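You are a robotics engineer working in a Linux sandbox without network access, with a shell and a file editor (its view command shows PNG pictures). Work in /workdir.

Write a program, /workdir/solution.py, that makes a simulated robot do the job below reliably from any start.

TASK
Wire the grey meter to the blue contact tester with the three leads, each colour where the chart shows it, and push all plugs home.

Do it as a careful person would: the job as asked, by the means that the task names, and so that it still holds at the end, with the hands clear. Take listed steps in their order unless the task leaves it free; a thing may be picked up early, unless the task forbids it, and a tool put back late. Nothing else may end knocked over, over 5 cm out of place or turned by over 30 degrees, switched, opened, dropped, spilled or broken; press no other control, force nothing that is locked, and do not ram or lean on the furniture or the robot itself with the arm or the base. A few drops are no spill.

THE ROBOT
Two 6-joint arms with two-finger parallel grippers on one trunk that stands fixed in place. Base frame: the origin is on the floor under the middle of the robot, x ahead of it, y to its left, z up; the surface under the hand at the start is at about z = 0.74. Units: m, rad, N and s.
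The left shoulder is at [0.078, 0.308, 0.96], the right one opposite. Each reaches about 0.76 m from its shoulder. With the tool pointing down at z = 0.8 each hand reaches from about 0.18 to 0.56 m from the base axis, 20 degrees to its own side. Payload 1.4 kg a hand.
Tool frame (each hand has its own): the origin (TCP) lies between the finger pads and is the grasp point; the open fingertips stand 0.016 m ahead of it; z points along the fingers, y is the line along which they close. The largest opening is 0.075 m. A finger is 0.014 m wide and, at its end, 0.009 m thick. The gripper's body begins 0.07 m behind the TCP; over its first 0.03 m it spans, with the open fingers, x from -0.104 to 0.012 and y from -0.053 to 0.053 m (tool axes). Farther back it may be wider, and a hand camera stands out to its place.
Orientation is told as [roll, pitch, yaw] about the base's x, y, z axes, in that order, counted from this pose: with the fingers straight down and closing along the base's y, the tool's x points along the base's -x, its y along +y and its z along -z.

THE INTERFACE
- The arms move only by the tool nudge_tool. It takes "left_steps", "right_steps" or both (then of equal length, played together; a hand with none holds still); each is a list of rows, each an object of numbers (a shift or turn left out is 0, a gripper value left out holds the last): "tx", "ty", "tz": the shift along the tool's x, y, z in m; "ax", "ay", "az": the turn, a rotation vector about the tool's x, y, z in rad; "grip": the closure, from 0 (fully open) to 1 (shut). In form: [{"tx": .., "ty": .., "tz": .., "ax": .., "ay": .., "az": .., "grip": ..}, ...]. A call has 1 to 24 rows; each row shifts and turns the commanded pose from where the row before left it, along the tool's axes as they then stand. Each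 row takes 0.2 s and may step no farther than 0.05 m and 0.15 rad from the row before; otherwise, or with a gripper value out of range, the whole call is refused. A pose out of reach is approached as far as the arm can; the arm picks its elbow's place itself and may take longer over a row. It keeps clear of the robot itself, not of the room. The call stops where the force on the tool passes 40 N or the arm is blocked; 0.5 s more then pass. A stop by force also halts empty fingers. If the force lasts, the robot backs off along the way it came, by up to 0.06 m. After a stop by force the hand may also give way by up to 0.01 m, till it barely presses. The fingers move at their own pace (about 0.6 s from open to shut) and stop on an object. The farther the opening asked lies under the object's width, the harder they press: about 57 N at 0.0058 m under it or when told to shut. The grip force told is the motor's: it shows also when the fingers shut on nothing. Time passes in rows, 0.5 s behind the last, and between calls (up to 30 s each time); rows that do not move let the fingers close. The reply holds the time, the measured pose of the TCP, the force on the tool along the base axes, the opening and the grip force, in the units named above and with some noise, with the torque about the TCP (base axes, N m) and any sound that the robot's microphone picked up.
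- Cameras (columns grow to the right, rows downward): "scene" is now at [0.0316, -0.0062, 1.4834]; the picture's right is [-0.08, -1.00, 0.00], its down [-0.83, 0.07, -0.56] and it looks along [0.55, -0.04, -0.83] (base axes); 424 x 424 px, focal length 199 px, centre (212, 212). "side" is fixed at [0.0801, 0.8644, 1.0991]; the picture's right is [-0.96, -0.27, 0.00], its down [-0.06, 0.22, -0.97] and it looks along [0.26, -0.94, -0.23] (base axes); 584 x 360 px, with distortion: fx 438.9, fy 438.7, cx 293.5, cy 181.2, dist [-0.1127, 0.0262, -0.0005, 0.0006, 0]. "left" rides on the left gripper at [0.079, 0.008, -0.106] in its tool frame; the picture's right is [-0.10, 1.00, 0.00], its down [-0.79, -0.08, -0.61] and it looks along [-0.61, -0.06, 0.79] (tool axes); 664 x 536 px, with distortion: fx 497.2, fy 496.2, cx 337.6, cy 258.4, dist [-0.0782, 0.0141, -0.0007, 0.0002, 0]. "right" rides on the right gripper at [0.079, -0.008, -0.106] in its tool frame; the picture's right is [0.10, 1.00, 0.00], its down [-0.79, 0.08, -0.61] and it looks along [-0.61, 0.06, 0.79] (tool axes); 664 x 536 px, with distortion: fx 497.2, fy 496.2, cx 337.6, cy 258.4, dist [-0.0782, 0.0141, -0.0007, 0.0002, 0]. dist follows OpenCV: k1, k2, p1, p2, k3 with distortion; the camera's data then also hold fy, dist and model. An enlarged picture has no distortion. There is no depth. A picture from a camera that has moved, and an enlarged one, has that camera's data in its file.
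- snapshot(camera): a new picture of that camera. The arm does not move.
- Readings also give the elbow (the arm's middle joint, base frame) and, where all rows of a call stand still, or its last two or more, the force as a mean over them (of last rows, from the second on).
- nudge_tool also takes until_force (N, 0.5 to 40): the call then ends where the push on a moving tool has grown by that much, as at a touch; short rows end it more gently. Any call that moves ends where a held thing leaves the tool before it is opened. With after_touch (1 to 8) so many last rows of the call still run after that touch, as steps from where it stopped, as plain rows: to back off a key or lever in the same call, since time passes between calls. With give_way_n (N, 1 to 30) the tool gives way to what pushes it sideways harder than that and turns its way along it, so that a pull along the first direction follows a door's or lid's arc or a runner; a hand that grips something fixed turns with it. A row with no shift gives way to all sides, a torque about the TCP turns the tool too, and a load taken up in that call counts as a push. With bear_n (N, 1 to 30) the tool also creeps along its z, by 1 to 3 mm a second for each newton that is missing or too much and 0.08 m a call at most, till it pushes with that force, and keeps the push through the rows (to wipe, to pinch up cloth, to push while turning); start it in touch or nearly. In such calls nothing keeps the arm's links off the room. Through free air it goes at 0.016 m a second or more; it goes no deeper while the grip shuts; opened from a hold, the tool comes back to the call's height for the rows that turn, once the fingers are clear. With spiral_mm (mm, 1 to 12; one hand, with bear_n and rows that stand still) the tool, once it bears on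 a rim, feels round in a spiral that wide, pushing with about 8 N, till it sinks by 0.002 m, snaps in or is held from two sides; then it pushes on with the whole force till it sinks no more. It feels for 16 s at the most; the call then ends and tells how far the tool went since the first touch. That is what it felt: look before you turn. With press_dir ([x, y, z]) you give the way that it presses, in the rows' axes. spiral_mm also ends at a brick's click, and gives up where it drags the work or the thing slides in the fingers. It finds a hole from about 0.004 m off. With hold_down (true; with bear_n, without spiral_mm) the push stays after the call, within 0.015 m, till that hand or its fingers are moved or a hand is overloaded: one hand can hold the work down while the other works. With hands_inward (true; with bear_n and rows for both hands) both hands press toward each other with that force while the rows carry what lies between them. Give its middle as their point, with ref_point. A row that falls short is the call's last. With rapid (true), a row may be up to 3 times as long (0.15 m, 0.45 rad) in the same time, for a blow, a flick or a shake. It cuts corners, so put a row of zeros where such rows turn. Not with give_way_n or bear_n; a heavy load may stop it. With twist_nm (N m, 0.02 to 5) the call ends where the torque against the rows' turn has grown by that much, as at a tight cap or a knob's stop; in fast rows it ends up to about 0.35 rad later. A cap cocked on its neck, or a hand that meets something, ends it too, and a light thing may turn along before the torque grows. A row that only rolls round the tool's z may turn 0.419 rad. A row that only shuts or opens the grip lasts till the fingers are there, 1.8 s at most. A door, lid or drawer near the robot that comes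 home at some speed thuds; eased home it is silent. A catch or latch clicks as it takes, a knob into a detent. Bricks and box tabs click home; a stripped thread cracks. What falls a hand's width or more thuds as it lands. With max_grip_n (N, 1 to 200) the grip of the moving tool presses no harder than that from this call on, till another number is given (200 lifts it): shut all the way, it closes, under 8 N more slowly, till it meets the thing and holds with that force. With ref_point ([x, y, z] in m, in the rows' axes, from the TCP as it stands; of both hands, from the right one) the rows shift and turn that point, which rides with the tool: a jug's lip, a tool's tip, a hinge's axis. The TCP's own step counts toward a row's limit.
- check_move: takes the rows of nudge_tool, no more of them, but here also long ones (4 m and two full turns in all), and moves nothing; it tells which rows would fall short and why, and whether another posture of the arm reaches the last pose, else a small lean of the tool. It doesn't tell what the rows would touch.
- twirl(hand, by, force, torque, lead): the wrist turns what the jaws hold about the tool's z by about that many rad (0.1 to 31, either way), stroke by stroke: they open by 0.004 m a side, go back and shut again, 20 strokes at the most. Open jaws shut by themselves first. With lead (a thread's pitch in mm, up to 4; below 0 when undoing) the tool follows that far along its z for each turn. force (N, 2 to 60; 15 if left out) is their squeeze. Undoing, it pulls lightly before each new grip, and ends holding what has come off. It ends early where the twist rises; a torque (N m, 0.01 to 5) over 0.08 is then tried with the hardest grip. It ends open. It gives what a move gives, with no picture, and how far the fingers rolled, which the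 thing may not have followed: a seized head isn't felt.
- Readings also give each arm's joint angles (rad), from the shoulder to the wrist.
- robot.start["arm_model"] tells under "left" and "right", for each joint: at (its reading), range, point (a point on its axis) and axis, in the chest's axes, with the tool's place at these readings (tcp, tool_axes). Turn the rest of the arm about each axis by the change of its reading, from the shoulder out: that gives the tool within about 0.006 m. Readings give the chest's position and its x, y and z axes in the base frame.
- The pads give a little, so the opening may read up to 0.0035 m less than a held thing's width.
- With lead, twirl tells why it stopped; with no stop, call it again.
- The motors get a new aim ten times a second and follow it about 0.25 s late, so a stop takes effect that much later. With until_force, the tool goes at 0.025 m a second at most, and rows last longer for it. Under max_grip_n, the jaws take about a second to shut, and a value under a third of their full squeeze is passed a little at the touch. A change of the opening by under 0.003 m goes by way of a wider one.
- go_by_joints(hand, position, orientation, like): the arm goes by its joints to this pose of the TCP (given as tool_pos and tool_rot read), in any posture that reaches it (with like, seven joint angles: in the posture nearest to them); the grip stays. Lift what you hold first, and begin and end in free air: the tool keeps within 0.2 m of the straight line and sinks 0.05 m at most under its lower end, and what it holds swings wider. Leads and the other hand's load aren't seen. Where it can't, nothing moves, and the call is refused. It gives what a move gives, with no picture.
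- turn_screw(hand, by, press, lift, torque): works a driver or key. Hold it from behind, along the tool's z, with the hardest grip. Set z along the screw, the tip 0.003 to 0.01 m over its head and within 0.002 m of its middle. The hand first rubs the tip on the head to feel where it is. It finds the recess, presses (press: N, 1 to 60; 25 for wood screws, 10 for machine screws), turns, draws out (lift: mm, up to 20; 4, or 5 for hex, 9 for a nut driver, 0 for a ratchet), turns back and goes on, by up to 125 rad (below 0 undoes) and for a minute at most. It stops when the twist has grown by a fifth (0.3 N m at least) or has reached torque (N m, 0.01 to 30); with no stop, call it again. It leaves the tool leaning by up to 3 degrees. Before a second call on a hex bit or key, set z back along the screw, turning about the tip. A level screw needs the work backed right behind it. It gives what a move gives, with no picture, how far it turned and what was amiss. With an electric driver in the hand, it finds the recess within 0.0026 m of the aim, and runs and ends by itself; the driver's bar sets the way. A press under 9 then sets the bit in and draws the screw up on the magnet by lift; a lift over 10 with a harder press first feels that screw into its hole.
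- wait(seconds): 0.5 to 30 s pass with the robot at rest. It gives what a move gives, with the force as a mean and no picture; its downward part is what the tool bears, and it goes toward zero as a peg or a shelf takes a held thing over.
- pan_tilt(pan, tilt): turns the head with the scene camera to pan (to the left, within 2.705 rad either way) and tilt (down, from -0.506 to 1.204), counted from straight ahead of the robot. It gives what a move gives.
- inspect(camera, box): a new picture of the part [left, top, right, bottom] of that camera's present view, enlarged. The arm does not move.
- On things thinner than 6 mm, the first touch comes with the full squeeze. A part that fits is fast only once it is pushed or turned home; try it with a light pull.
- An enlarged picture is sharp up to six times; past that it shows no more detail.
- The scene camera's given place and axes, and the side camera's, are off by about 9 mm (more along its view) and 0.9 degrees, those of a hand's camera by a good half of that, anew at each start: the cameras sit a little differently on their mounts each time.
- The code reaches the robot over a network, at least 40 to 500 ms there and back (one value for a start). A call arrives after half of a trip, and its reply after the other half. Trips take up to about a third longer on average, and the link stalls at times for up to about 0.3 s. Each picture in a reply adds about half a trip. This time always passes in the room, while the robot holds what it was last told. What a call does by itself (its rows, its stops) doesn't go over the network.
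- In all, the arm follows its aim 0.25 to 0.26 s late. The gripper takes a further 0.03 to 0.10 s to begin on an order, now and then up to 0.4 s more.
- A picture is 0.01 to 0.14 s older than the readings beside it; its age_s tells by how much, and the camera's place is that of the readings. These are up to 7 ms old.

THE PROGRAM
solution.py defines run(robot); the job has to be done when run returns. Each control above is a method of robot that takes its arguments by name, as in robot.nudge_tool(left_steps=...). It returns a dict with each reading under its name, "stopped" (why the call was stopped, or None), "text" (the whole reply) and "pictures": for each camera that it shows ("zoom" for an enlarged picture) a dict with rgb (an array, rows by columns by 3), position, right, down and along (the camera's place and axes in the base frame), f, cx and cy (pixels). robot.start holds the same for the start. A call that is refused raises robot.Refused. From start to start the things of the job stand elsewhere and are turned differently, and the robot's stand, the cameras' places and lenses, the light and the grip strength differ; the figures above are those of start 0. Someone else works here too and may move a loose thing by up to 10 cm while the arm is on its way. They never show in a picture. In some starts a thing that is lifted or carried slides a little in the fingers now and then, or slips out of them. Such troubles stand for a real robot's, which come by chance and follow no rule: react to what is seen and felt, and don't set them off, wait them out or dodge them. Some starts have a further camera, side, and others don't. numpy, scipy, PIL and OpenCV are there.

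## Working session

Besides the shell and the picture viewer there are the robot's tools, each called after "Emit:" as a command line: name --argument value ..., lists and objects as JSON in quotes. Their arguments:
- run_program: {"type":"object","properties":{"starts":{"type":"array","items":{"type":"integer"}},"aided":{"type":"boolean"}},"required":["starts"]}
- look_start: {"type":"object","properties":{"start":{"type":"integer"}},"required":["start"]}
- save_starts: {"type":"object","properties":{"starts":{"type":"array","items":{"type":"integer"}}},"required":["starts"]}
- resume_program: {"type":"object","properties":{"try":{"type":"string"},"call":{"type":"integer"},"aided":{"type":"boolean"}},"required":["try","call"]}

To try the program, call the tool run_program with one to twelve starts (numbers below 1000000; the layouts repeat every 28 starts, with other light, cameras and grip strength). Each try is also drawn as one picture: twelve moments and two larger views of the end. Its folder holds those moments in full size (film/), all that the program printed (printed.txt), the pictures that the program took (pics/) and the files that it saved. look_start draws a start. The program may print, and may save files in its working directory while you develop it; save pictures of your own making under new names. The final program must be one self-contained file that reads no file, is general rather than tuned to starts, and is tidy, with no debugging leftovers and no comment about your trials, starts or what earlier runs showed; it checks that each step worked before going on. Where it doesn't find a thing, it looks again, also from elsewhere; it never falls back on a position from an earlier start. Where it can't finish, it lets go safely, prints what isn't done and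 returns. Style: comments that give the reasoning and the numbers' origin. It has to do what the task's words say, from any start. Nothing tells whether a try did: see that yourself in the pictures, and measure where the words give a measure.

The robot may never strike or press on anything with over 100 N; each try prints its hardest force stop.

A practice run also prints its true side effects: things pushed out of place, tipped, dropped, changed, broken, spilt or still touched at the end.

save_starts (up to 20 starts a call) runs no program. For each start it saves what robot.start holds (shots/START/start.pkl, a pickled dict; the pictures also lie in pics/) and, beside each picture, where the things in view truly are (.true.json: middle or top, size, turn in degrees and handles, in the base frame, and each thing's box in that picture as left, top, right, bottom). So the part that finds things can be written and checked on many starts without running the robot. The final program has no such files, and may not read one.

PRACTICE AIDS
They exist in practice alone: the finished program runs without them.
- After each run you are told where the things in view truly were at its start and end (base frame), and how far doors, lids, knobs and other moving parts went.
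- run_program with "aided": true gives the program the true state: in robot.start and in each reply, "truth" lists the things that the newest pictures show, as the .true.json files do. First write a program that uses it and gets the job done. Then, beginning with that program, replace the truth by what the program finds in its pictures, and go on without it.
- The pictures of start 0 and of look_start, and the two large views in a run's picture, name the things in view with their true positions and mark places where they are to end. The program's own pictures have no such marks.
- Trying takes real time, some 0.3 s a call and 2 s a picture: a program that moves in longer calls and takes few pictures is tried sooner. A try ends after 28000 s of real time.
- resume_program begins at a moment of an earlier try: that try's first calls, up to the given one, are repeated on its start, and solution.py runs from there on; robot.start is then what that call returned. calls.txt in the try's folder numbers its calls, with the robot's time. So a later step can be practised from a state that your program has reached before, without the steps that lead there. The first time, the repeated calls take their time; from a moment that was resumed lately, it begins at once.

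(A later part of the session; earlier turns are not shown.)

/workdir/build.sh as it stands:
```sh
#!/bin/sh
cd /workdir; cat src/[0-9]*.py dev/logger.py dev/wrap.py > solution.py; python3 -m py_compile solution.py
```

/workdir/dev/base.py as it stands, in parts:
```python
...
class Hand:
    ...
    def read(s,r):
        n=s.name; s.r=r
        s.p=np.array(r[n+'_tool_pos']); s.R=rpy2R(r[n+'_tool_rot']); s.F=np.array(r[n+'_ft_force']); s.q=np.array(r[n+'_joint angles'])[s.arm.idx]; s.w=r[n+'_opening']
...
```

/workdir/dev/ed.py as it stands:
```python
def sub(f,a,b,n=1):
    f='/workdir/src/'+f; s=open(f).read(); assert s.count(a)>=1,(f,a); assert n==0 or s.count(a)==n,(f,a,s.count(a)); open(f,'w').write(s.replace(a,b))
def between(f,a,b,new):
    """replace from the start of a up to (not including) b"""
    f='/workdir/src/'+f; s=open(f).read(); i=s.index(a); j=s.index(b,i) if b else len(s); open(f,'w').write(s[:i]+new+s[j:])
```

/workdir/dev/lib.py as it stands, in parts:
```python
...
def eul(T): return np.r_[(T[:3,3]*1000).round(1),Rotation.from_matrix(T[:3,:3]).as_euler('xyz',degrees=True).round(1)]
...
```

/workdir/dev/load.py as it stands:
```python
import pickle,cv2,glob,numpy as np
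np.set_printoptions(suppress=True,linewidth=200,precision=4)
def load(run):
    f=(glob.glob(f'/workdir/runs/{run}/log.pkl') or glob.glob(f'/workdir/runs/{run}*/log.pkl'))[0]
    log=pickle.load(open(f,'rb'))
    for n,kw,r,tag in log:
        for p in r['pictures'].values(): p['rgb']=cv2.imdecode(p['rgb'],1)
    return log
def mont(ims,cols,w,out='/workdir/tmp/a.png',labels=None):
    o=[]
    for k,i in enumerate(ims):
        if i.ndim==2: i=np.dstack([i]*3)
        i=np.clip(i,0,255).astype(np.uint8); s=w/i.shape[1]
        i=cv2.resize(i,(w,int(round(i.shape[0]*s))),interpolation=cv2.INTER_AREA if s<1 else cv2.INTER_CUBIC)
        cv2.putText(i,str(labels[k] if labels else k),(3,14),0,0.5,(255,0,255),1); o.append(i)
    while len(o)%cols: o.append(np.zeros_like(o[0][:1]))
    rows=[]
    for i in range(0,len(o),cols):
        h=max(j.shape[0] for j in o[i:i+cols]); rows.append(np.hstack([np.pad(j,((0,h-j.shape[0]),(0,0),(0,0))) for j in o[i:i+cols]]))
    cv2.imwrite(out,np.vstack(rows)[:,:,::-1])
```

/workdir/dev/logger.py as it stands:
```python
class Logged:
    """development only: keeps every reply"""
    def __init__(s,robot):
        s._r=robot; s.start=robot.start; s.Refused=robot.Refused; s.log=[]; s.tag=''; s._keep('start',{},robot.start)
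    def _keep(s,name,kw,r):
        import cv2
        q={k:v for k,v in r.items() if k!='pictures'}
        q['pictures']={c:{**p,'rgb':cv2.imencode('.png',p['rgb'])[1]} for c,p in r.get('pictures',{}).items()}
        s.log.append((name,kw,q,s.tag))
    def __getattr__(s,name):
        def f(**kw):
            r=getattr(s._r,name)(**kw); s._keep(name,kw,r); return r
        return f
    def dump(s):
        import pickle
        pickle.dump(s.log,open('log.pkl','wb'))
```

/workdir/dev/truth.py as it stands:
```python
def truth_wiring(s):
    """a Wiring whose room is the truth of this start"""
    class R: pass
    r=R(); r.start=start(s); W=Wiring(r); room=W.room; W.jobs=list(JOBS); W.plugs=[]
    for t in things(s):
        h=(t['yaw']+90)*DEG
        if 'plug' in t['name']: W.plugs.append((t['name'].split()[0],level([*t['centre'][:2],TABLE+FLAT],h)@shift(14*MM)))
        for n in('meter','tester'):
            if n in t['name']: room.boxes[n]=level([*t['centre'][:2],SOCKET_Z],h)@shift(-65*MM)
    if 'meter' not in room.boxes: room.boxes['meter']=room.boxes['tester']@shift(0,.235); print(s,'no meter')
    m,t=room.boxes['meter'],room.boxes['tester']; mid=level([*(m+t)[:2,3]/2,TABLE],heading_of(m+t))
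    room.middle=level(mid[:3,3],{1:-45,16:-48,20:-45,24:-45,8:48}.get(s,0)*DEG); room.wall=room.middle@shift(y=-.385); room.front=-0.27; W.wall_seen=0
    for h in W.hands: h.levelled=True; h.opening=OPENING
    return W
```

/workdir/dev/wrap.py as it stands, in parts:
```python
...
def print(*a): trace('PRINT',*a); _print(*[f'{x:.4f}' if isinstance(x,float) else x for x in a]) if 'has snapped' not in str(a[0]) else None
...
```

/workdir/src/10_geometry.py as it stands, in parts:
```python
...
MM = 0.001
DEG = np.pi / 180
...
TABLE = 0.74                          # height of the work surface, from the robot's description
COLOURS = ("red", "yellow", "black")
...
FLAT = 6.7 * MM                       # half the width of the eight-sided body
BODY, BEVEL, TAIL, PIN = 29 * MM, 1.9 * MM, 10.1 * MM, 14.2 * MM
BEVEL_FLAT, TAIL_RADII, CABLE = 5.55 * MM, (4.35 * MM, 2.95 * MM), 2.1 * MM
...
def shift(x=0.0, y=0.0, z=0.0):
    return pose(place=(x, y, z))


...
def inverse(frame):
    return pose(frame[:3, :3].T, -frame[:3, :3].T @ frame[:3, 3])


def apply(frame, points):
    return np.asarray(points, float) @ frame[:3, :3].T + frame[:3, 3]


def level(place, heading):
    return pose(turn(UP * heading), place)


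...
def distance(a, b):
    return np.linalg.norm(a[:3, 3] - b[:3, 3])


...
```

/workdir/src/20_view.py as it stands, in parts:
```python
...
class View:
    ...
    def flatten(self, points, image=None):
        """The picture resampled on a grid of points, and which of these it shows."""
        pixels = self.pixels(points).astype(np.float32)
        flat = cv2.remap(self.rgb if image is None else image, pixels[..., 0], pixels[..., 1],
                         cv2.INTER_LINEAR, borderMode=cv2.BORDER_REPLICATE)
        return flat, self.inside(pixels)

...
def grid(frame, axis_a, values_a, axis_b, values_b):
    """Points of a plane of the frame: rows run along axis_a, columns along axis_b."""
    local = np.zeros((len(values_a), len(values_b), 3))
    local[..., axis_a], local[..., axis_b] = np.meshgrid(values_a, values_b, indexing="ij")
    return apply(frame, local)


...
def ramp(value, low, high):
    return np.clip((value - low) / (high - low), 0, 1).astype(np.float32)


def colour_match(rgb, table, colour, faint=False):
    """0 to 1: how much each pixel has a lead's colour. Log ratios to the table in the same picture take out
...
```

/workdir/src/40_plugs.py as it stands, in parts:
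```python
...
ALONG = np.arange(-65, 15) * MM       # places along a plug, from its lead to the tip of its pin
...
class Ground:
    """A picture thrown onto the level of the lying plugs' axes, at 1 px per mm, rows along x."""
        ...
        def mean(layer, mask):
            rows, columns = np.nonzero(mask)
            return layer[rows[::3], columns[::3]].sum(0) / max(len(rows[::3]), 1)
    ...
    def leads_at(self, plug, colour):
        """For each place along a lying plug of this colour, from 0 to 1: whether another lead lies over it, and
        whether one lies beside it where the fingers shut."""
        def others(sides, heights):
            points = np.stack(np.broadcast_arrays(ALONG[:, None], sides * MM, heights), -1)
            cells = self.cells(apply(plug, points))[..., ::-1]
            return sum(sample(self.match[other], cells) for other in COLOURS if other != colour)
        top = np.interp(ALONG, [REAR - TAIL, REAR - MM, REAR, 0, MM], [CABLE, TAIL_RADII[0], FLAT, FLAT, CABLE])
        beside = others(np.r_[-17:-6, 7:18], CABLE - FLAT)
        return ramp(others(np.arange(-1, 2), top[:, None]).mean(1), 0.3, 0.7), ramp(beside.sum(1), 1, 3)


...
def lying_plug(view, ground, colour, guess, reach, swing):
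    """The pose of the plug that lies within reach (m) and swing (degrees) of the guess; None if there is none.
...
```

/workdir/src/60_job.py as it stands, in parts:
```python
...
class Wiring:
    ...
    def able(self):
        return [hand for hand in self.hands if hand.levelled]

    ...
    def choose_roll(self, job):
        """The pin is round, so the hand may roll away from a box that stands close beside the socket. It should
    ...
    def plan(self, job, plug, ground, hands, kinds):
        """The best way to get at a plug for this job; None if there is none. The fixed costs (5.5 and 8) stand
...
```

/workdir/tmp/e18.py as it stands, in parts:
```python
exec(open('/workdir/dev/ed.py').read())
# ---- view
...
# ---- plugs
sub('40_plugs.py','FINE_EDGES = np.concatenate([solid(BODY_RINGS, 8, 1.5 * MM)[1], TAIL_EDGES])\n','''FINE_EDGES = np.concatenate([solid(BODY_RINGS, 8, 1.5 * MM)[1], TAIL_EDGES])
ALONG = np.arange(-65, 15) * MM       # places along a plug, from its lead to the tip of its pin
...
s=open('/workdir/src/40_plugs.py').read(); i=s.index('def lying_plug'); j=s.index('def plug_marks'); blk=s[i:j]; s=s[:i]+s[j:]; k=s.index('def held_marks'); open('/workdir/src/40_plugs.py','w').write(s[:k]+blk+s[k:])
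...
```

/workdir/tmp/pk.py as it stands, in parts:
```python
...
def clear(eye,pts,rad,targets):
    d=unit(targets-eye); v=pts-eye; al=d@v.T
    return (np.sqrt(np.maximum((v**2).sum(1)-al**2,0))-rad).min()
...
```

View /workdir/tmp/a.png

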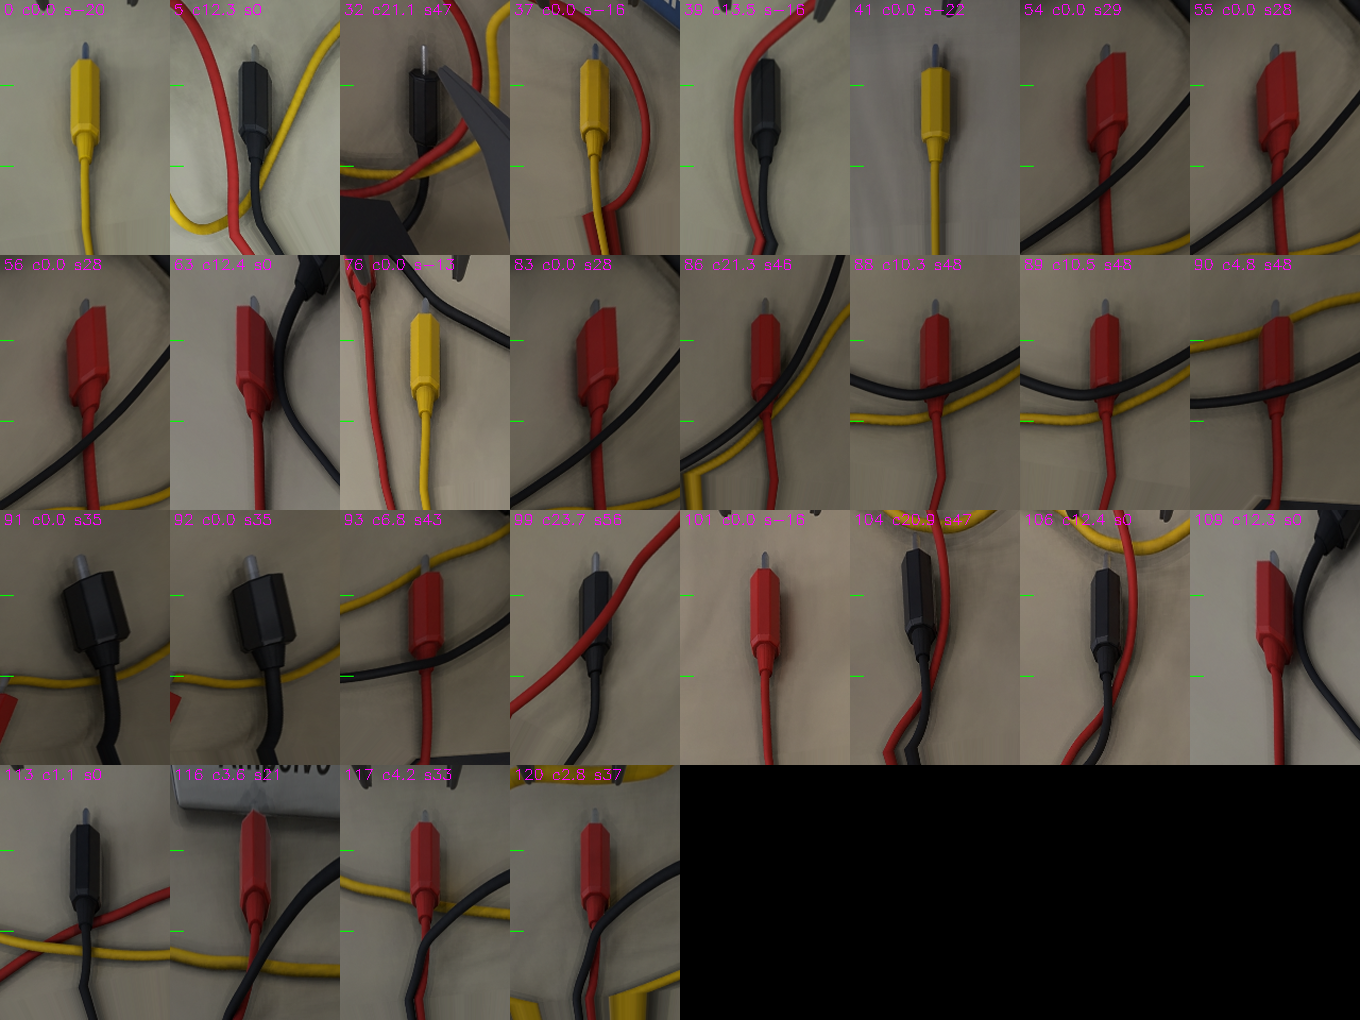

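```bash
cd /workdir && cat > tmp/e19.py <<'E'
exec(open('/workdir/dev/ed.py').read())
sub('40_plugs.py','''        beside = others(np.r_[-17:-6, 7:18], CABLE - FLAT)
        return ramp(others(np.arange(-1, 2), top[:, None]).mean(1), 0.3, 0.7), ramp(beside.sum(1), 1, 3)
''','''        over = ramp(others(np.arange(-1, 2), top[:, None]).mean(1), 0.3, 0.7)
        beside = ramp(others(np.r_[-17:-6, 7:18], CABLE - FLAT).sum(1), 1, 3)
        # The grey pin would pass for a black lead, but a lead shows beside it too.
        return over * ((ALONG < -MM) | (beside[ALONG > -5 * MM].sum() > 2)), beside
''')
E
python3 tmp/e19.py
cat > tmp/k2.py <<'E'
exec(open('/workdir/dev/lib.py').read())
import multiprocessing as mp
cv2.setNumThreads(1)
D=pickle.load(open('tmp/sees.pkl','rb'))
def obj(cls,d): o=cls.__new__(cls); o.__dict__=dict(d); return o
def ground_of(d,v):
    g=Ground.__new__(Ground); span=np.arange(-d['reach']-70*MM,d['reach']+70*MM,MM); m=apply(d['prior'],[-BODY/2,0,0])
    g.eye=v.frame[:3,3]; g.points=grid(shift(m[0],m[1],TABLE+FLAT),0,span,1,span); flat,_=v.flatten(g.points); g.shown=d['shown']; g.table=d['table']
    g.match={c:colour_match(flat,g.table,c)*g.shown for c in COLOURS}; return g
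S=[]
def trace(*a): S.append(a[-1])
def job(n):
    d=D[n]; v=obj(View,d['view']); v.rgb=v.rgb.astype(np.float32); g=ground_of(d,v); S.clear(); t=time.process_time()
    p=lying_plug(v,g,d['colour'],d['prior'],d['reach'],180 if d['first'] else 20)
    return n,max(S),len(S),None if p is None else eul(inverse(level(d['e'][:3]*MM,d['e'][5]*DEG))@p)[[0,1,2,5]],time.process_time()-t
if __name__=='__main__':
    sel=[n for n,d in enumerate(D) if (d['sc']<0.75 or n%8==0)]
    with mp.Pool(2) as P: R=P.map(job,sel)
    for n,sc,k,dd,t in R:
        if sc<0.7 or dd is None or np.abs(dd[[0,1]]).max()>1.5 or abs(dd[3])>3: print(n,D[n]['run'][4:],D[n]['i'],D[n]['colour'],D[n]['first'],'old %.2f new %.2f'%(D[n]['sc'],sc),k,dd,'%.1f'%t)
    print(len(R),np.mean([r[4] for r in R]))
E
python3 tmp/k2.py
```

```text
3 start14 100 black False old 0.74 new 0.87 1 [ 2.3  0.1 -0.8 -0. ] 0.2
15 start14 71 black False old 0.34 new 0.90 1 [22.   2.   1.3  3.7] 0.2
16 start14 79 black True old 0.88 new 0.87 1 [ 2.7 -0.1 -2.3 -0.4] 0.4
36 start2 284 black True old 0.69 new 0.84 8 [17.6 -3.5 -9.4  2. ] 1.6
38 start2 295 black True old 0.69 new 0.86 3 [18.1 -3.5 -9.6  2.2] 0.7
39 start2 298 black False old 0.68 new 0.74 8 [-6.3  0.9  1.9 -0.1] 1.7
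42 start2 428 black True old 0.32 new 0.38 9 None 1.8
43 start2 435 black True old 0.71 new 0.81 4 [-0.6 -3.3 -3.8 -0.6] 1.1
44 start2 446 black True old 0.34 new 0.75 1 [-47.5  34.5  -8.7 146.7] 0.6
45 start2 482 black True old 0.36 new 0.69 9 [-93.6 -20.3   7.6 131.1] 1.7
48 start2 536 black True old 0.87 new 0.91 1 [ 3.3 -0.  -2.9  0.6] 0.5
51 start20 36 black False old 0.58 new 0.83 1 [-4.9 -0.9  8.7 -1.4] 0.2
67 start20 597 black True old 0.24 new 0.01 7 None 0.8
68 start20 614 black True old 0.25 new 0.01 7 None 0.7
69 start20 635 black True old 0.31 new 0.02 7 None 0.6
70 start20 655 black True old 0.37 new 0.00 7 None 0.5
71 start20 674 black True old 0.34 new 0.30 7 None 0.6
72 start20 692 black True old 0.52 new 0.02 7 None 0.6
73 start20 713 black True old 0.40 new 0.01 7 None 0.6
74 start20 734 black True old 0.36 new 0.56 7 [-100.7    5.1   -9.7  148.8] 1.1
75 start20 753 black True old 0.40 new -0.00 7 None 0.5
115 start36 109 yellow False old 0.71 new 0.92 1 [-3.9 -0.6  1.2  0.2] 0.2
117 start36 171 red False old 0.38 new 0.83 1 [-15.8   3.4   2.5   0.5] 0.2
119 start36 186 red False old 0.38 new 0.85 1 [-15.6   4.    2.4   0.3] 0.2
144 start48 100 yellow True old 0.90 new 0.95 1 [-3.  -0.6  1.5 -0.1] 0.3
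152 start48 308 yellow False old 0.68 new 0.91 1 [-4.4 -1.6  4.   2.8] 0.1
154 start48 449 red False old 0.65 new 0.87 1 [-6.5 -0.8  3.4  2. ] 0.1
172 start36 95 yellow False old 0.70 new 0.90 1 [-4.  -0.6  1.2  0.2] 0.2
174 start36 163 red False old 0.43 new 0.90 1 [-15.    3.5   2.5   0.4] 0.2
178 start36 276 black False old 0.52 new 0.82 1 [-20.6  19.    5.3 -11.2] 0.2
183 start36 359 red False old 0.39 new 0.61 8 [-16.2   1.    5.3   0.3] 1.3
184 start36 366 red True old 0.77 new 0.80 1 [-3.7  0.7  3.4 -0.3] 0.3
185 start36 369 red False old 0.42 new 0.61 8 [-5.4 -0.5  2.3 -1.3] 1.3
189 start36 506 black False old 0.61 new 0.79 1 [-10.4   8.7   3.1  -8.8] 0.2
190 start36 510 black False old 0.36 new 0.90 1 [19.6 20.3 10.   7.5] 0.2
192 start36 520 black False old 0.60 new 0.75 1 [-10.7  11.8   3.9 -12. ] 0.2
202 start36 746 black True old 0.70 new 0.86 2 [-15.8   8.7  15.6  -2.3] 0.5
203 start36 749 black False old 0.50 new 0.70 7 [-23.1  10.    9.5  -0.9] 1.1
216 start38 274 black True old 0.49 new 0.87 4 [-1.1  7.3  8.5  3.3] 0.9
217 start38 277 black False old 0.39 new 0.75 5 [-16.    0.6   4.8   3.8] 0.9
220 start38 359 black True old 0.73 new 0.92 3 [-7.6 -1.   5.9 -0.2] 0.7
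232 start44 393 black True old 0.78 new 0.78 1 [-5.4 -1.4  5.1  0.1] 0.3
233 start44 396 black False old 0.62 new 0.83 6 [-12.6  -2.1   4.4   4.1] 1.0
240 start46 193 red True old 0.71 new 0.79 1 [-9.5  0.2  5.   0.3] 0.3
260 start47 297 black False old 0.74 new 0.65 8 [ 3.6 -0.6  7.1  0.2] 1.1
266 start47 408 black False old 0.55 new 0.81 1 [-8.3 -0.6  3.3 -2. ] 0.2
267 start47 448 black True old 0.41 new 0.81 1 [-3.6 -1.8  2.9 -2.6] 0.4
272 start48 89 yellow True old 0.89 new 0.95 1 [-3.1 -0.7  1.6 -0.2] 0.3
79 0.5607500443670889
```

```bash
cd /workdir && cat > tmp/k3.py <<'E'
exec(open('/workdir/dev/lib.py').read()); exec(open('/workdir/dev/truth.py').read())
import multiprocessing as mp
cv2.setNumThreads(1)
class Bare:
    def __init__(s,W): s.eye=np.array([0.03,0,1.48])
    def leads_at(s,p,c): return np.zeros(len(ALONG)),np.zeros(len(ALONG))
    def lead(s,c,p): return []
    def litter(s,*a,**k): return 0
    def hides(s,p): return False
def job(s):
    W=truth_wiring(s); W.ground=Bare(W); t=time.process_time()
    for j in W.jobs: W.choose_roll(j)
    t1=time.process_time()-t; out=[]
    for c,p in W.plugs:
        j=min((j for j in W.jobs if j.colour==c),key=lambda j:distance(p,W.room.boxes[j.box]))
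        pl=W.plan(j,p,W.ground,W.able(),('plug','carry'))
        out.append(f'{c[0]}{j.box[0]}:'+('NONE' if pl is None else f'{pl.kind[0]}{pl.hand.side[0]}{pl.cost:.1f}/{pl.skew/DEG:.0f}'))
    return f"{s} rolls {[round(W.room.rolls[j]/DEG) for j in W.jobs]} {' '.join(out)} cpu {t1:.1f} {time.process_time()-t:.1f}"
if __name__=='__main__':
    with mp.Pool(2) as P:
        for r in P.map(job,range(28)): print(r)
E
python3 tmp/k3.py
```

```text
16 no meter
5 no meter
25 no meter
26 no meter
0 rolls [0, 0, 0, 0, 0, 0] bt:pr0.9/0 bm:pl1.1/0 rt:pr1.7/0 rm:pl0.9/0 ym:pl2.5/10 yt:pr0.9/0 cpu 0.1 0.3
1 rolls [0, 0, 0, 0, 0, 0] bt:pr3.2/20 bm:pr0.9/0 rt:pr0.9/0 rm:pr0.9/0 yt:pr3.7/0 ym:pr3.4/20 cpu 0.1 0.3
2 rolls [0, 0, 0, 0, 0, 0] bt:pr0.9/0 bm:cl13.5/-60 rt:pr0.9/0 rm:pl0.9/0 ym:pl0.9/0 yt:pr0.9/0 cpu 0.1 0.8
3 rolls [0, 0, 0, 0, 0, 0] bm:pl4.8/40 bt:pr1.5/0 rm:pl0.9/0 rt:pr1.1/0 yt:pr2.9/0 ym:pl0.9/0 cpu 0.1 0.4
4 rolls [0, 0, 0, 0, 0, 0] bt:pr0.9/0 bm:pl0.9/0 rm:pl0.9/0 rt:cr6.7/0 yt:pr0.9/0 ym:pl0.9/0 cpu 0.1 0.8
5 rolls [0, 0, 0, 0, 0, 0] bt:pr0.9/0 bm:pl0.9/0 rm:pl0.9/0 yt:pr0.9/0 ym:pl0.9/0 cpu 0.1 0.2
6 rolls [0, 0, 0, 0, 0, 0] bm:pl0.9/0 bt:pr1.0/0 rm:pl0.9/0 ym:pl0.9/0 yt:pr0.9/0 cpu 0.1 0.2
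7 rolls [0, 0, 0, 0, 0, 0] bt:pr0.9/0 bm:pl0.9/0 rm:pl0.9/0 rt:pr1.3/0 ym:pl1.7/0 yt:pr0.9/0 cpu 0.1 0.3
8 rolls [0, 0, 0, 0, 0, 0] bm:pl0.9/0 bt:cl10.2/-30 rm:pl3.4/-20 rt:pl2.1/-10 ym:pl1.7/10 yt:NONE cpu 0.1 0.5
9 rolls [0, 0, 0, 0, 0, 0] bm:pl0.9/0 bt:pr0.9/0 rt:pr1.4/0 rm:pl1.3/0 ym:pl1.4/0 yt:pr0.9/0 cpu 0.1 0.3
10 rolls [0, 0, 0, 0, 0, 0] bt:pr0.9/0 bm:pl0.9/0 rm:pl0.9/0 rt:pr0.9/0 yt:NONE ym:pl2.5/-10 cpu 0.1 0.9
11 rolls [0, 0, 0, 0, 0, 0] bt:pr0.9/0 bm:pl0.9/0 rm:pl0.9/0 rt:pr0.9/0 ym:pl1.1/0 yt:pr0.9/0 cpu 0.1 0.3
12 rolls [0, 0, 0, 0, 0, 0] bt:pr0.9/0 bm:pl0.9/0 rt:pr1.7/0 rm:pl1.3/0 yt:pr0.9/0 ym:pl0.9/0 cpu 0.1 0.3
13 rolls [0, 0, 0, 0, 0, 0] bm:pl4.6/40 bt:pr0.9/0 rm:pl0.9/0 rt:pr1.3/0 yt:pr1.2/0 ym:pl0.9/0 cpu 0.1 0.3
14 rolls [0, 0, 0, 0, 0, 0] bt:pr0.9/0 bm:pl0.9/0 rt:pr0.9/0 rm:pl0.9/0 yt:pr0.9/0 ym:pl0.9/0 cpu 0.1 0.3
15 rolls [0, 0, 0, 0, 0, 0] bt:pr0.9/0 bm:pl0.9/0 rm:pl0.9/0 rt:pr1.6/0 ym:cl5.5/0 yt:pr0.9/0 cpu 0.1 0.3
16 rolls [0, 0, 0, 0, 0, 0] bt:pr1.5/0 bm:NONE rt:pr4.7/20 rm:pr1.6/0 yt:pr5.5/30 ym:pr0.9/0 cpu 0.1 0.6
17 rolls [0, 0, 0, 0, 0, 0] bm:pl0.9/0 bt:pr1.5/0 rt:pr1.2/0 rm:pl1.2/0 yt:pr0.9/0 ym:pl0.9/0 cpu 0.1 0.3
18 rolls [0, 0, 0, 0, 0, 0] bt:pr0.9/0 bm:pl1.0/0 rm:pl2.4/-10 rt:NONE yt:pr0.9/0 ym:NONE cpu 0.1 1.4
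19 rolls [0, 0, 0, 0, 0, 12] bt:pr0.9/0 bm:pl0.9/0 rm:pl0.9/0 rt:pr1.0/0 ym:pl0.9/0 yt:NONE cpu 0.2 1.1
20 rolls [0, 0, 0, 0, 0, 0] bt:cr9.6/-40 bm:pr0.9/0 rm:pr4.9/40 yt:cr9.5/-40 ym:pr0.9/0 cpu 0.1 1.3
21 rolls [0, 0, 0, 0, 0, 0] bt:pr1.0/0 bm:pl0.9/0 rt:pr0.9/0 rm:pl0.9/0 yt:pr0.9/0 ym:pl0.9/0 cpu 0.1 0.3
22 rolls [0, 0, 0, 0, 0, 0] bm:pl3.2/20 bt:pr0.9/0 rm:pl0.9/0 yt:pr1.0/0 ym:pl0.9/0 cpu 0.1 0.2
23 rolls [0, 0, 0, 0, 0, 0] bt:pr0.9/0 bm:pl0.9/0 rm:pl3.1/20 rt:pr1.2/0 ym:pl0.9/0 yt:pr0.9/0 cpu 0.1 0.3
24 rolls [0, 0, 0, 0, 0, 0] bt:pr2.4/-10 bm:pr1.9/0 rt:pr0.9/0 rm:pr0.9/0 yt:pr5.2/30 ym:pr0.9/0 cpu 0.1 0.3
25 rolls [0, 0, 0, 0, 0, 0] bt:pr1.5/0 bm:NONE rt:pr0.9/0 rm:pl0.9/0 ym:pl1.3/0 yt:pr1.7/0 cpu 0.1 1.0
26 rolls [0, 0, 0, 0, 0, 0] bm:pl0.9/0 bt:pr0.9/0 rt:pr1.6/0 rm:cl13.4/-60 ym:pl3.3/-20 cpu 0.1 0.8
27 rolls [0, 0, 0, 0, 0, 0] bm:cl5.8/0 bt:pl0.9/0 rm:pl1.7/0 rt:NONE ym:pl1.4/0 yt:pr0.9/0 cpu 0.1 1.1
```

```bash
cd /workdir && ./build.sh && cp -r src tmp/src_018
```

```text
(no output)
```

Emit:
run_program --starts '[75,76,64,66,54,53,55,50]' --aided true

```text
start 75: the program ran to its end; ended at 651 s after 361 calls; force stops 0; side effects: none; picture: runs/018_start75/film.png
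truly, at the start (base frame, m): black test lead middle [0.306, -0.101, 0.744]; black plug middle [0.389, 0.104, 0.747], turned -90.0 degrees; black plug middle [0.372, -0.305, 0.747], turned -91.0 degrees; yellow test lead middle [0.38, -0.218, 0.743]; yellow plug middle [0.389, 0.057, 0.747], turned -76.0 degrees; yellow plug middle [0.51, -0.428, 0.747], turned -76.0 degrees; red test lead middle [0.306, -0.099, 0.742]; red plug middle [0.391, 0.211, 0.747], turned -81.0 degrees; red plug middle [0.481, -0.372, 0.747], turned -81.0 degrees; blue contact tester middle [0.558, -0.221, 0.789], turned -105.0 degrees; grey meter middle [0.539, 0.014, 0.798], turned -88.0 degrees
truly, at the end (base frame, m): black test lead middle [0.345, -0.117, 0.761]; black plug middle [0.462, -0.056, 0.787], turned -88.0 degrees; black plug middle [0.498, -0.136, 0.787], turned -105.0 degrees; yellow test lead middle [0.415, -0.145, 0.756]; yellow plug middle [0.458, 0.032, 0.787], turned -88.0 degrees; yellow plug middle [0.464, -0.264, 0.787], turned -105.0 degrees; red test lead middle [0.33, -0.08, 0.753]; red plug middle [0.457, 0.076, 0.787], turned -88.0 degrees; red plug middle [0.486, -0.179, 0.787], turned -105.0 degrees
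seated 6 cpu 168

start 76: the program ran to its end; ended at 792 s after 497 calls; force stops 0; side effects: none; picture: runs/018_start76/film.png
truly, at the start (base frame, m): black test lead middle [0.278, -0.267, 0.743]; black plug middle [0.474, -0.175, 0.747], turned -135.0 degrees; black plug middle [0.184, -0.464, 0.747], turned -135.0 degrees; yellow test lead middle [0.305, -0.194, 0.742]; yellow plug middle [0.549, -0.048, 0.747], turned -118.0 degrees; yellow plug middle [0.252, -0.444, 0.747], turned -121.0 degrees; red test lead middle [0.384, -0.313, 0.744]; red plug middle [0.722, -0.23, 0.747], turned -142.0 degrees; red plug middle [0.255, -0.592, 0.747], turned -142.0 degrees; blue contact tester middle [0.368, -0.521, 0.789], turned -139.0 degrees; grey meter middle [0.569, -0.381, 0.798], turned -127.0 degrees
truly, at the end (base frame, m): black test lead middle [0.296, -0.363, 0.76]; black plug middle [0.465, -0.385, 0.787], turned -127.0 degrees; black plug middle [0.366, -0.418, 0.787], turned -139.0 degrees; yellow test lead middle [0.297, -0.281, 0.754]; yellow plug middle [0.519, -0.315, 0.787], turned -127.0 degrees; yellow plug middle [0.267, -0.504, 0.787], turned -140.0 degrees; red test lead middle [0.339, -0.312, 0.759]; red plug middle [0.545, -0.28, 0.787], turned -127.0 degrees; red plug middle [0.333, -0.447, 0.787], turned -139.0 degrees
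Trying again: the fingers did not get the yellow plug.
seated 6 cpu 215

start 64: the program ran to its end; ended at 1569 s after 808 calls; force stops 0; side effects: none; picture: runs/018_start64/film.png
truly, at the start (base frame, m): black test lead middle [0.461, 0.191, 0.745]; black plug middle [0.326, 0.369, 0.747], turned -31.0 degrees; black plug middle [0.679, 0.16, 0.747], turned -31.0 degrees; yellow test lead middle [0.438, 0.178, 0.742]; yellow plug middle [0.301, 0.411, 0.747], turned -37.0 degrees; yellow plug middle [0.699, 0.109, 0.747], turned -37.0 degrees; red test lead middle [0.317, 0.234, 0.743]; red plug middle [0.21, 0.538, 0.747], turned -47.0 degrees; red plug middle [0.615, 0.109, 0.747], turned -46.0 degrees; grey meter middle [0.426, 0.465, 0.798], turned -37.0 degrees; blue contact tester middle [0.594, 0.298, 0.789], turned -47.0 degrees
truly, at the end (base frame, m): black test lead middle [0.503, 0.17, 0.755]; black plug middle [0.431, 0.361, 0.787], turned -37.0 degrees; black plug middle [0.683, 0.178, 0.747], turned -9.0 degrees; yellow test lead middle [0.364, 0.19, 0.755]; yellow plug middle [0.36, 0.414, 0.787], turned -37.0 degrees; yellow plug middle [0.58, 0.196, 0.786], turned -48.0 degrees; red test lead middle [0.305, 0.217, 0.748]; red plug middle [0.325, 0.441, 0.787], turned -37.0 degrees; red plug middle [0.521, 0.261, 0.787], turned -47.0 degrees; grey meter middle [0.426, 0.465, 0.798], turned -37.0 degrees
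Trying again: another lead lies between the fingers with the red plug.
Trying again: the fingers have no room at the yellow plug.
Looking again: the left arm was stopped (out of reach).
Looking again: the left arm was stopped (out of reach).
Looking again: the left arm was stopped (out of reach).
Looking again: the left arm was stopped (out of reach).
Looking again: the left arm was stopped (out of reach).
Looking again: the left arm was stopped (out of reach).
Looking again: the left arm was stopped (out of reach).
Looking again: the left arm was stopped (out of reach).
Looking again: the left arm was stopped (out of reach).
Looking again: the left arm was stopped (out of reach).
Looking again: the left arm was stopped (out of reach).
Looking again: the left arm was stopped (out of reach).
Looking again: the left arm was stopped (out of reach).
Looking again: the left arm was stopped (out of reach).
Looking again: the left arm was stopped (out of reach).
Looking again: the left arm was stopped (out of reach).
Looking again: the left arm was stopped (out of reach).
Looking again: the left arm was stopped (out of reach).
Looking again: the left arm was stopped (out of reach).
Looking again: the left arm was stopped (out of reach).
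Looking again: the left arm was stopped (out of reach).
Looking again: the left arm was stopped (out of reach).
Looking again: the left arm was stopped (out of reach).
Looking again: the left arm was stopped (out of reach).
Looking again: the left arm was stopped (out of reach).
Looking again: the left arm was stopped (out of reach).
Not done: the black plug is not home in the tester's socket 1.
seated 5 cpu 282

start 66: the program ran to its end; ended at 1069 s after 627 calls; force stops 0; side effects: none; picture: runs/018_start66/film.png
truly, at the start (base frame, m): black test lead middle [0.349, -0.114, 0.743]; black plug middle [0.454, 0.077, 0.747], turned -99.0 degrees; black plug middle [0.391, -0.328, 0.747], turned -99.0 degrees; yellow test lead middle [0.478, -0.124, 0.742]; yellow plug middle [0.592, 0.121, 0.747], turned -93.0 degrees; yellow plug middle [0.57, -0.379, 0.747], turned -93.0 degrees; red test lead middle [0.291, -0.082, 0.742]; red plug middle [0.418, 0.215, 0.747], turned -89.0 degrees; red plug middle [0.426, -0.375, 0.747], turned -89.0 degrees; blue contact tester middle [0.587, -0.252, 0.789], turned -91.0 degrees; grey meter middle [0.584, -0.034, 0.798], turned -89.0 degrees
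truly, at the end (base frame, m): black test lead middle [0.411, -0.165, 0.765]; black plug middle [0.506, -0.101, 0.787], turned -89.0 degrees; black plug middle [0.51, -0.184, 0.787], turned -91.0 degrees; yellow test lead middle [0.383, -0.119, 0.755]; yellow plug middle [0.504, -0.013, 0.787], turned -90.0 degrees; yellow plug middle [0.507, -0.316, 0.787], turned -91.0 degrees; red test lead middle [0.306, -0.082, 0.745]; red plug middle [0.504, 0.031, 0.787], turned -89.0 degrees; red plug middle [0.509, -0.228, 0.787], turned -91.0 degrees
Trying again: the black plug does not go into its socket.
seated 6 cpu 237

start 54: the program ran to its end; ended at 589 s after 419 calls; force stops 0; side effects: none; picture: runs/018_start54/film.png
truly, at the start (base frame, m): black test lead middle [0.345, -0.07, 0.744]; black plug middle [0.387, 0.15, 0.747], turned -75.0 degrees; black plug middle [0.462, -0.252, 0.747], turned -79.0 degrees; yellow test lead middle [0.444, -0.035, 0.744]; yellow plug middle [0.483, 0.187, 0.747], turned -76.0 degrees; red test lead middle [0.408, -0.05, 0.742]; red plug middle [0.571, 0.227, 0.747], turned -97.0 degrees; red plug middle [0.504, -0.358, 0.747], turned -102.0 degrees; blue contact tester middle [0.598, -0.147, 0.789], turned -86.0 degrees; grey meter middle [0.6, 0.075, 0.798], turned -90.0 degrees
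truly, at the end (base frame, m): black test lead middle [0.379, -0.046, 0.761]; black plug middle [0.521, 0.009, 0.787], turned -91.0 degrees; black plug middle [0.515, -0.086, 0.787], turned -86.0 degrees; yellow test lead middle [0.385, 0.003, 0.754]; yellow plug middle [0.521, 0.097, 0.787], turned -90.0 degrees; yellow plug middle [0.523, -0.218, 0.787], turned -86.0 degrees; red test lead middle [0.434, 0.001, 0.761]; red plug middle [0.521, 0.141, 0.787], turned -90.0 degrees; red plug middle [0.518, -0.13, 0.787], turned -86.0 degrees
seated 6 cpu 139

start 53: the program ran to its end; ended at 623 s after 396 calls; force stops 0; side effects: none; picture: runs/018_start53/film.png
truly, at the start (base frame, m): black test lead middle [0.416, -0.04, 0.744]; black plug middle [0.509, 0.142, 0.747], turned -102.0 degrees; black plug middle [0.505, -0.231, 0.747], turned -83.0 degrees; yellow test lead middle [0.421, -0.053, 0.742]; yellow plug middle [0.498, 0.198, 0.747], turned -90.0 degrees; yellow plug middle [0.523, -0.297, 0.747], turned -85.0 degrees; red test lead middle [0.33, -0.008, 0.742]; red plug middle [0.514, 0.257, 0.747], turned -101.0 degrees; red plug middle [0.403, -0.323, 0.747], turned -101.0 degrees; blue contact tester middle [0.6, -0.155, 0.789], turned -90.0 degrees; grey meter middle [0.603, 0.065, 0.798], turned -93.0 degrees
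truly, at the end (base frame, m): black test lead middle [0.457, 0.03, 0.763]; black plug middle [0.521, 0.002, 0.787], turned -92.0 degrees; black plug middle [0.52, -0.089, 0.787], turned -91.0 degrees; yellow test lead middle [0.376, -0.034, 0.754]; yellow plug middle [0.525, 0.09, 0.787], turned -93.0 degrees; yellow plug middle [0.521, -0.221, 0.787], turned -90.0 degrees; red test lead middle [0.317, -0.009, 0.745]; red plug middle [0.526, 0.134, 0.787], turned -92.0 degrees; red plug middle [0.521, -0.133, 0.787], turned -90.0 degrees
seated 6 cpu 155

start 55: the program ran to its end; ended at 1632 s after 1069 calls; force stops 0; side effects: none; picture: runs/018_start55/film.png
truly, at the start (base frame, m): black test lead middle [0.263, 0.071, 0.742]; black plug middle [0.272, 0.285, 0.747], turned -74.0 degrees; black plug middle [0.396, -0.105, 0.747], turned -75.0 degrees; yellow test lead middle [0.275, -0.048, 0.743]; yellow plug middle [0.363, 0.217, 0.747], turned -82.0 degrees; yellow plug middle [0.391, -0.282, 0.747], turned -83.0 degrees; red test lead middle [0.436, -0.086, 0.742]; red plug middle [0.502, 0.218, 0.747], turned -84.0 degrees; red plug middle [0.56, -0.37, 0.747], turned -84.0 degrees; blue contact tester middle [0.551, -0.152, 0.789], turned -88.0 degrees; grey meter middle [0.562, 0.069, 0.798], turned -90.0 degrees
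truly, at the end (base frame, m): black test lead middle [0.3, 0.072, 0.751]; black plug middle [0.3, 0.272, 0.747], turned -80.0 degrees; black plug middle [0.468, -0.089, 0.787], turned -87.0 degrees; yellow test lead middle [0.321, -0.056, 0.758]; yellow plug middle [0.483, 0.091, 0.787], turned -90.0 degrees; yellow plug middle [0.474, -0.221, 0.787], turned -87.0 degrees; red test lead middle [0.395, -0.055, 0.758]; red plug middle [0.483, 0.135, 0.787], turned -90.0 degrees; grey meter middle [0.562, 0.069, 0.798], turned -90.0 degrees
Trying again: the fingers did not get the black plug.
Trying again: the fingers did not get the black plug.
Trying again: the right arm was stopped (stopped in row 1 (right hand): the held thing left the tool; the commanded pose is now the measured one).
Trying again: the fingers did not get the black plug.
Trying again: the fingers did not get the black lead alone.
Trying again: the fingers did not get the black plug.
Trying again: the fingers did not get the black lead alone.
Trying again: the fingers did not get the black plug.
Trying again: the fingers did not get the black lead alone.
Trying again: the fingers did not get the black plug.
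Trying again: the fingers did not get the black plug.
Trying again: the fingers did not get the black lead alone.
Trying again: the fingers did not get the black plug.
Trying again: the fingers did not get the black lead alone.
Trying again: the fingers did not get the black plug.
Trying again: the fingers did not get the black lead alone.
Trying again: the fingers did not get the black plug.
Trying again: the right arm was stopped (stopped in row 2 (right hand): the held thing left the tool; the commanded pose is now the measured one).
Trying again: the fingers did not get the black plug.
Trying again: the fingers did not get the black plug.
Trying again: the fingers did not get the black lead alone.
Trying again: the fingers did not get the black plug.
Trying again: the fingers did not get the black lead alone.
Trying again: the fingers did not get the black plug.
Trying again: the fingers did not get the black lead alone.
Trying again: the fingers did not get the black plug.
Trying again: the fingers did not get the black lead alone.
Trying again: the fingers did not get the black plug.
Trying again: the fingers did not get the black lead alone.
Not done: the black plug is not home in the meter's socket 4.
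seated 5 cpu 451

start 50: the program ran to its end; ended at 1143 s after 773 calls; force stops 0; side effects: none; picture: runs/018_start50/film.png
truly, at the start (base frame, m): black test lead middle [0.291, -0.099, 0.743]; black plug middle [0.353, 0.112, 0.747], turned -85.0 degrees; black plug middle [0.376, -0.3, 0.747], turned -87.0 degrees; yellow test lead middle [0.268, -0.087, 0.742]; yellow plug middle [0.391, 0.158, 0.747], turned -89.0 degrees; yellow plug middle [0.369, -0.342, 0.747], turned -93.0 degrees; red test lead middle [0.401, -0.09, 0.742]; red plug middle [0.534, 0.209, 0.747], turned -90.0 degrees; blue contact tester middle [0.545, -0.221, 0.789], turned -101.0 degrees; grey meter middle [0.539, 0.029, 0.798], turned -83.0 degrees
truly, at the end (base frame, m): black test lead middle [0.34, -0.071, 0.761]; black plug middle [0.467, -0.046, 0.787], turned -84.0 degrees; black plug middle [0.48, -0.141, 0.787], turned -100.0 degrees; yellow test lead middle [0.296, -0.091, 0.757]; yellow plug middle [0.458, 0.042, 0.787], turned -84.0 degrees; yellow plug middle [0.455, -0.271, 0.787], turned -101.0 degrees; red test lead middle [0.354, -0.068, 0.756]; red plug middle [0.453, 0.085, 0.787], turned -84.0 degrees; red plug middle [0.471, -0.184, 0.787], turned -101.0 degrees
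Trying again: the black plug does not go into its socket.
Trying again: another lead lies between the fingers with the red plug.
Trying again: another lead lies between the fingers with the red plug.
Trying again: another lead lies between the fingers with the red plug.
seated 6 cpu 254
```

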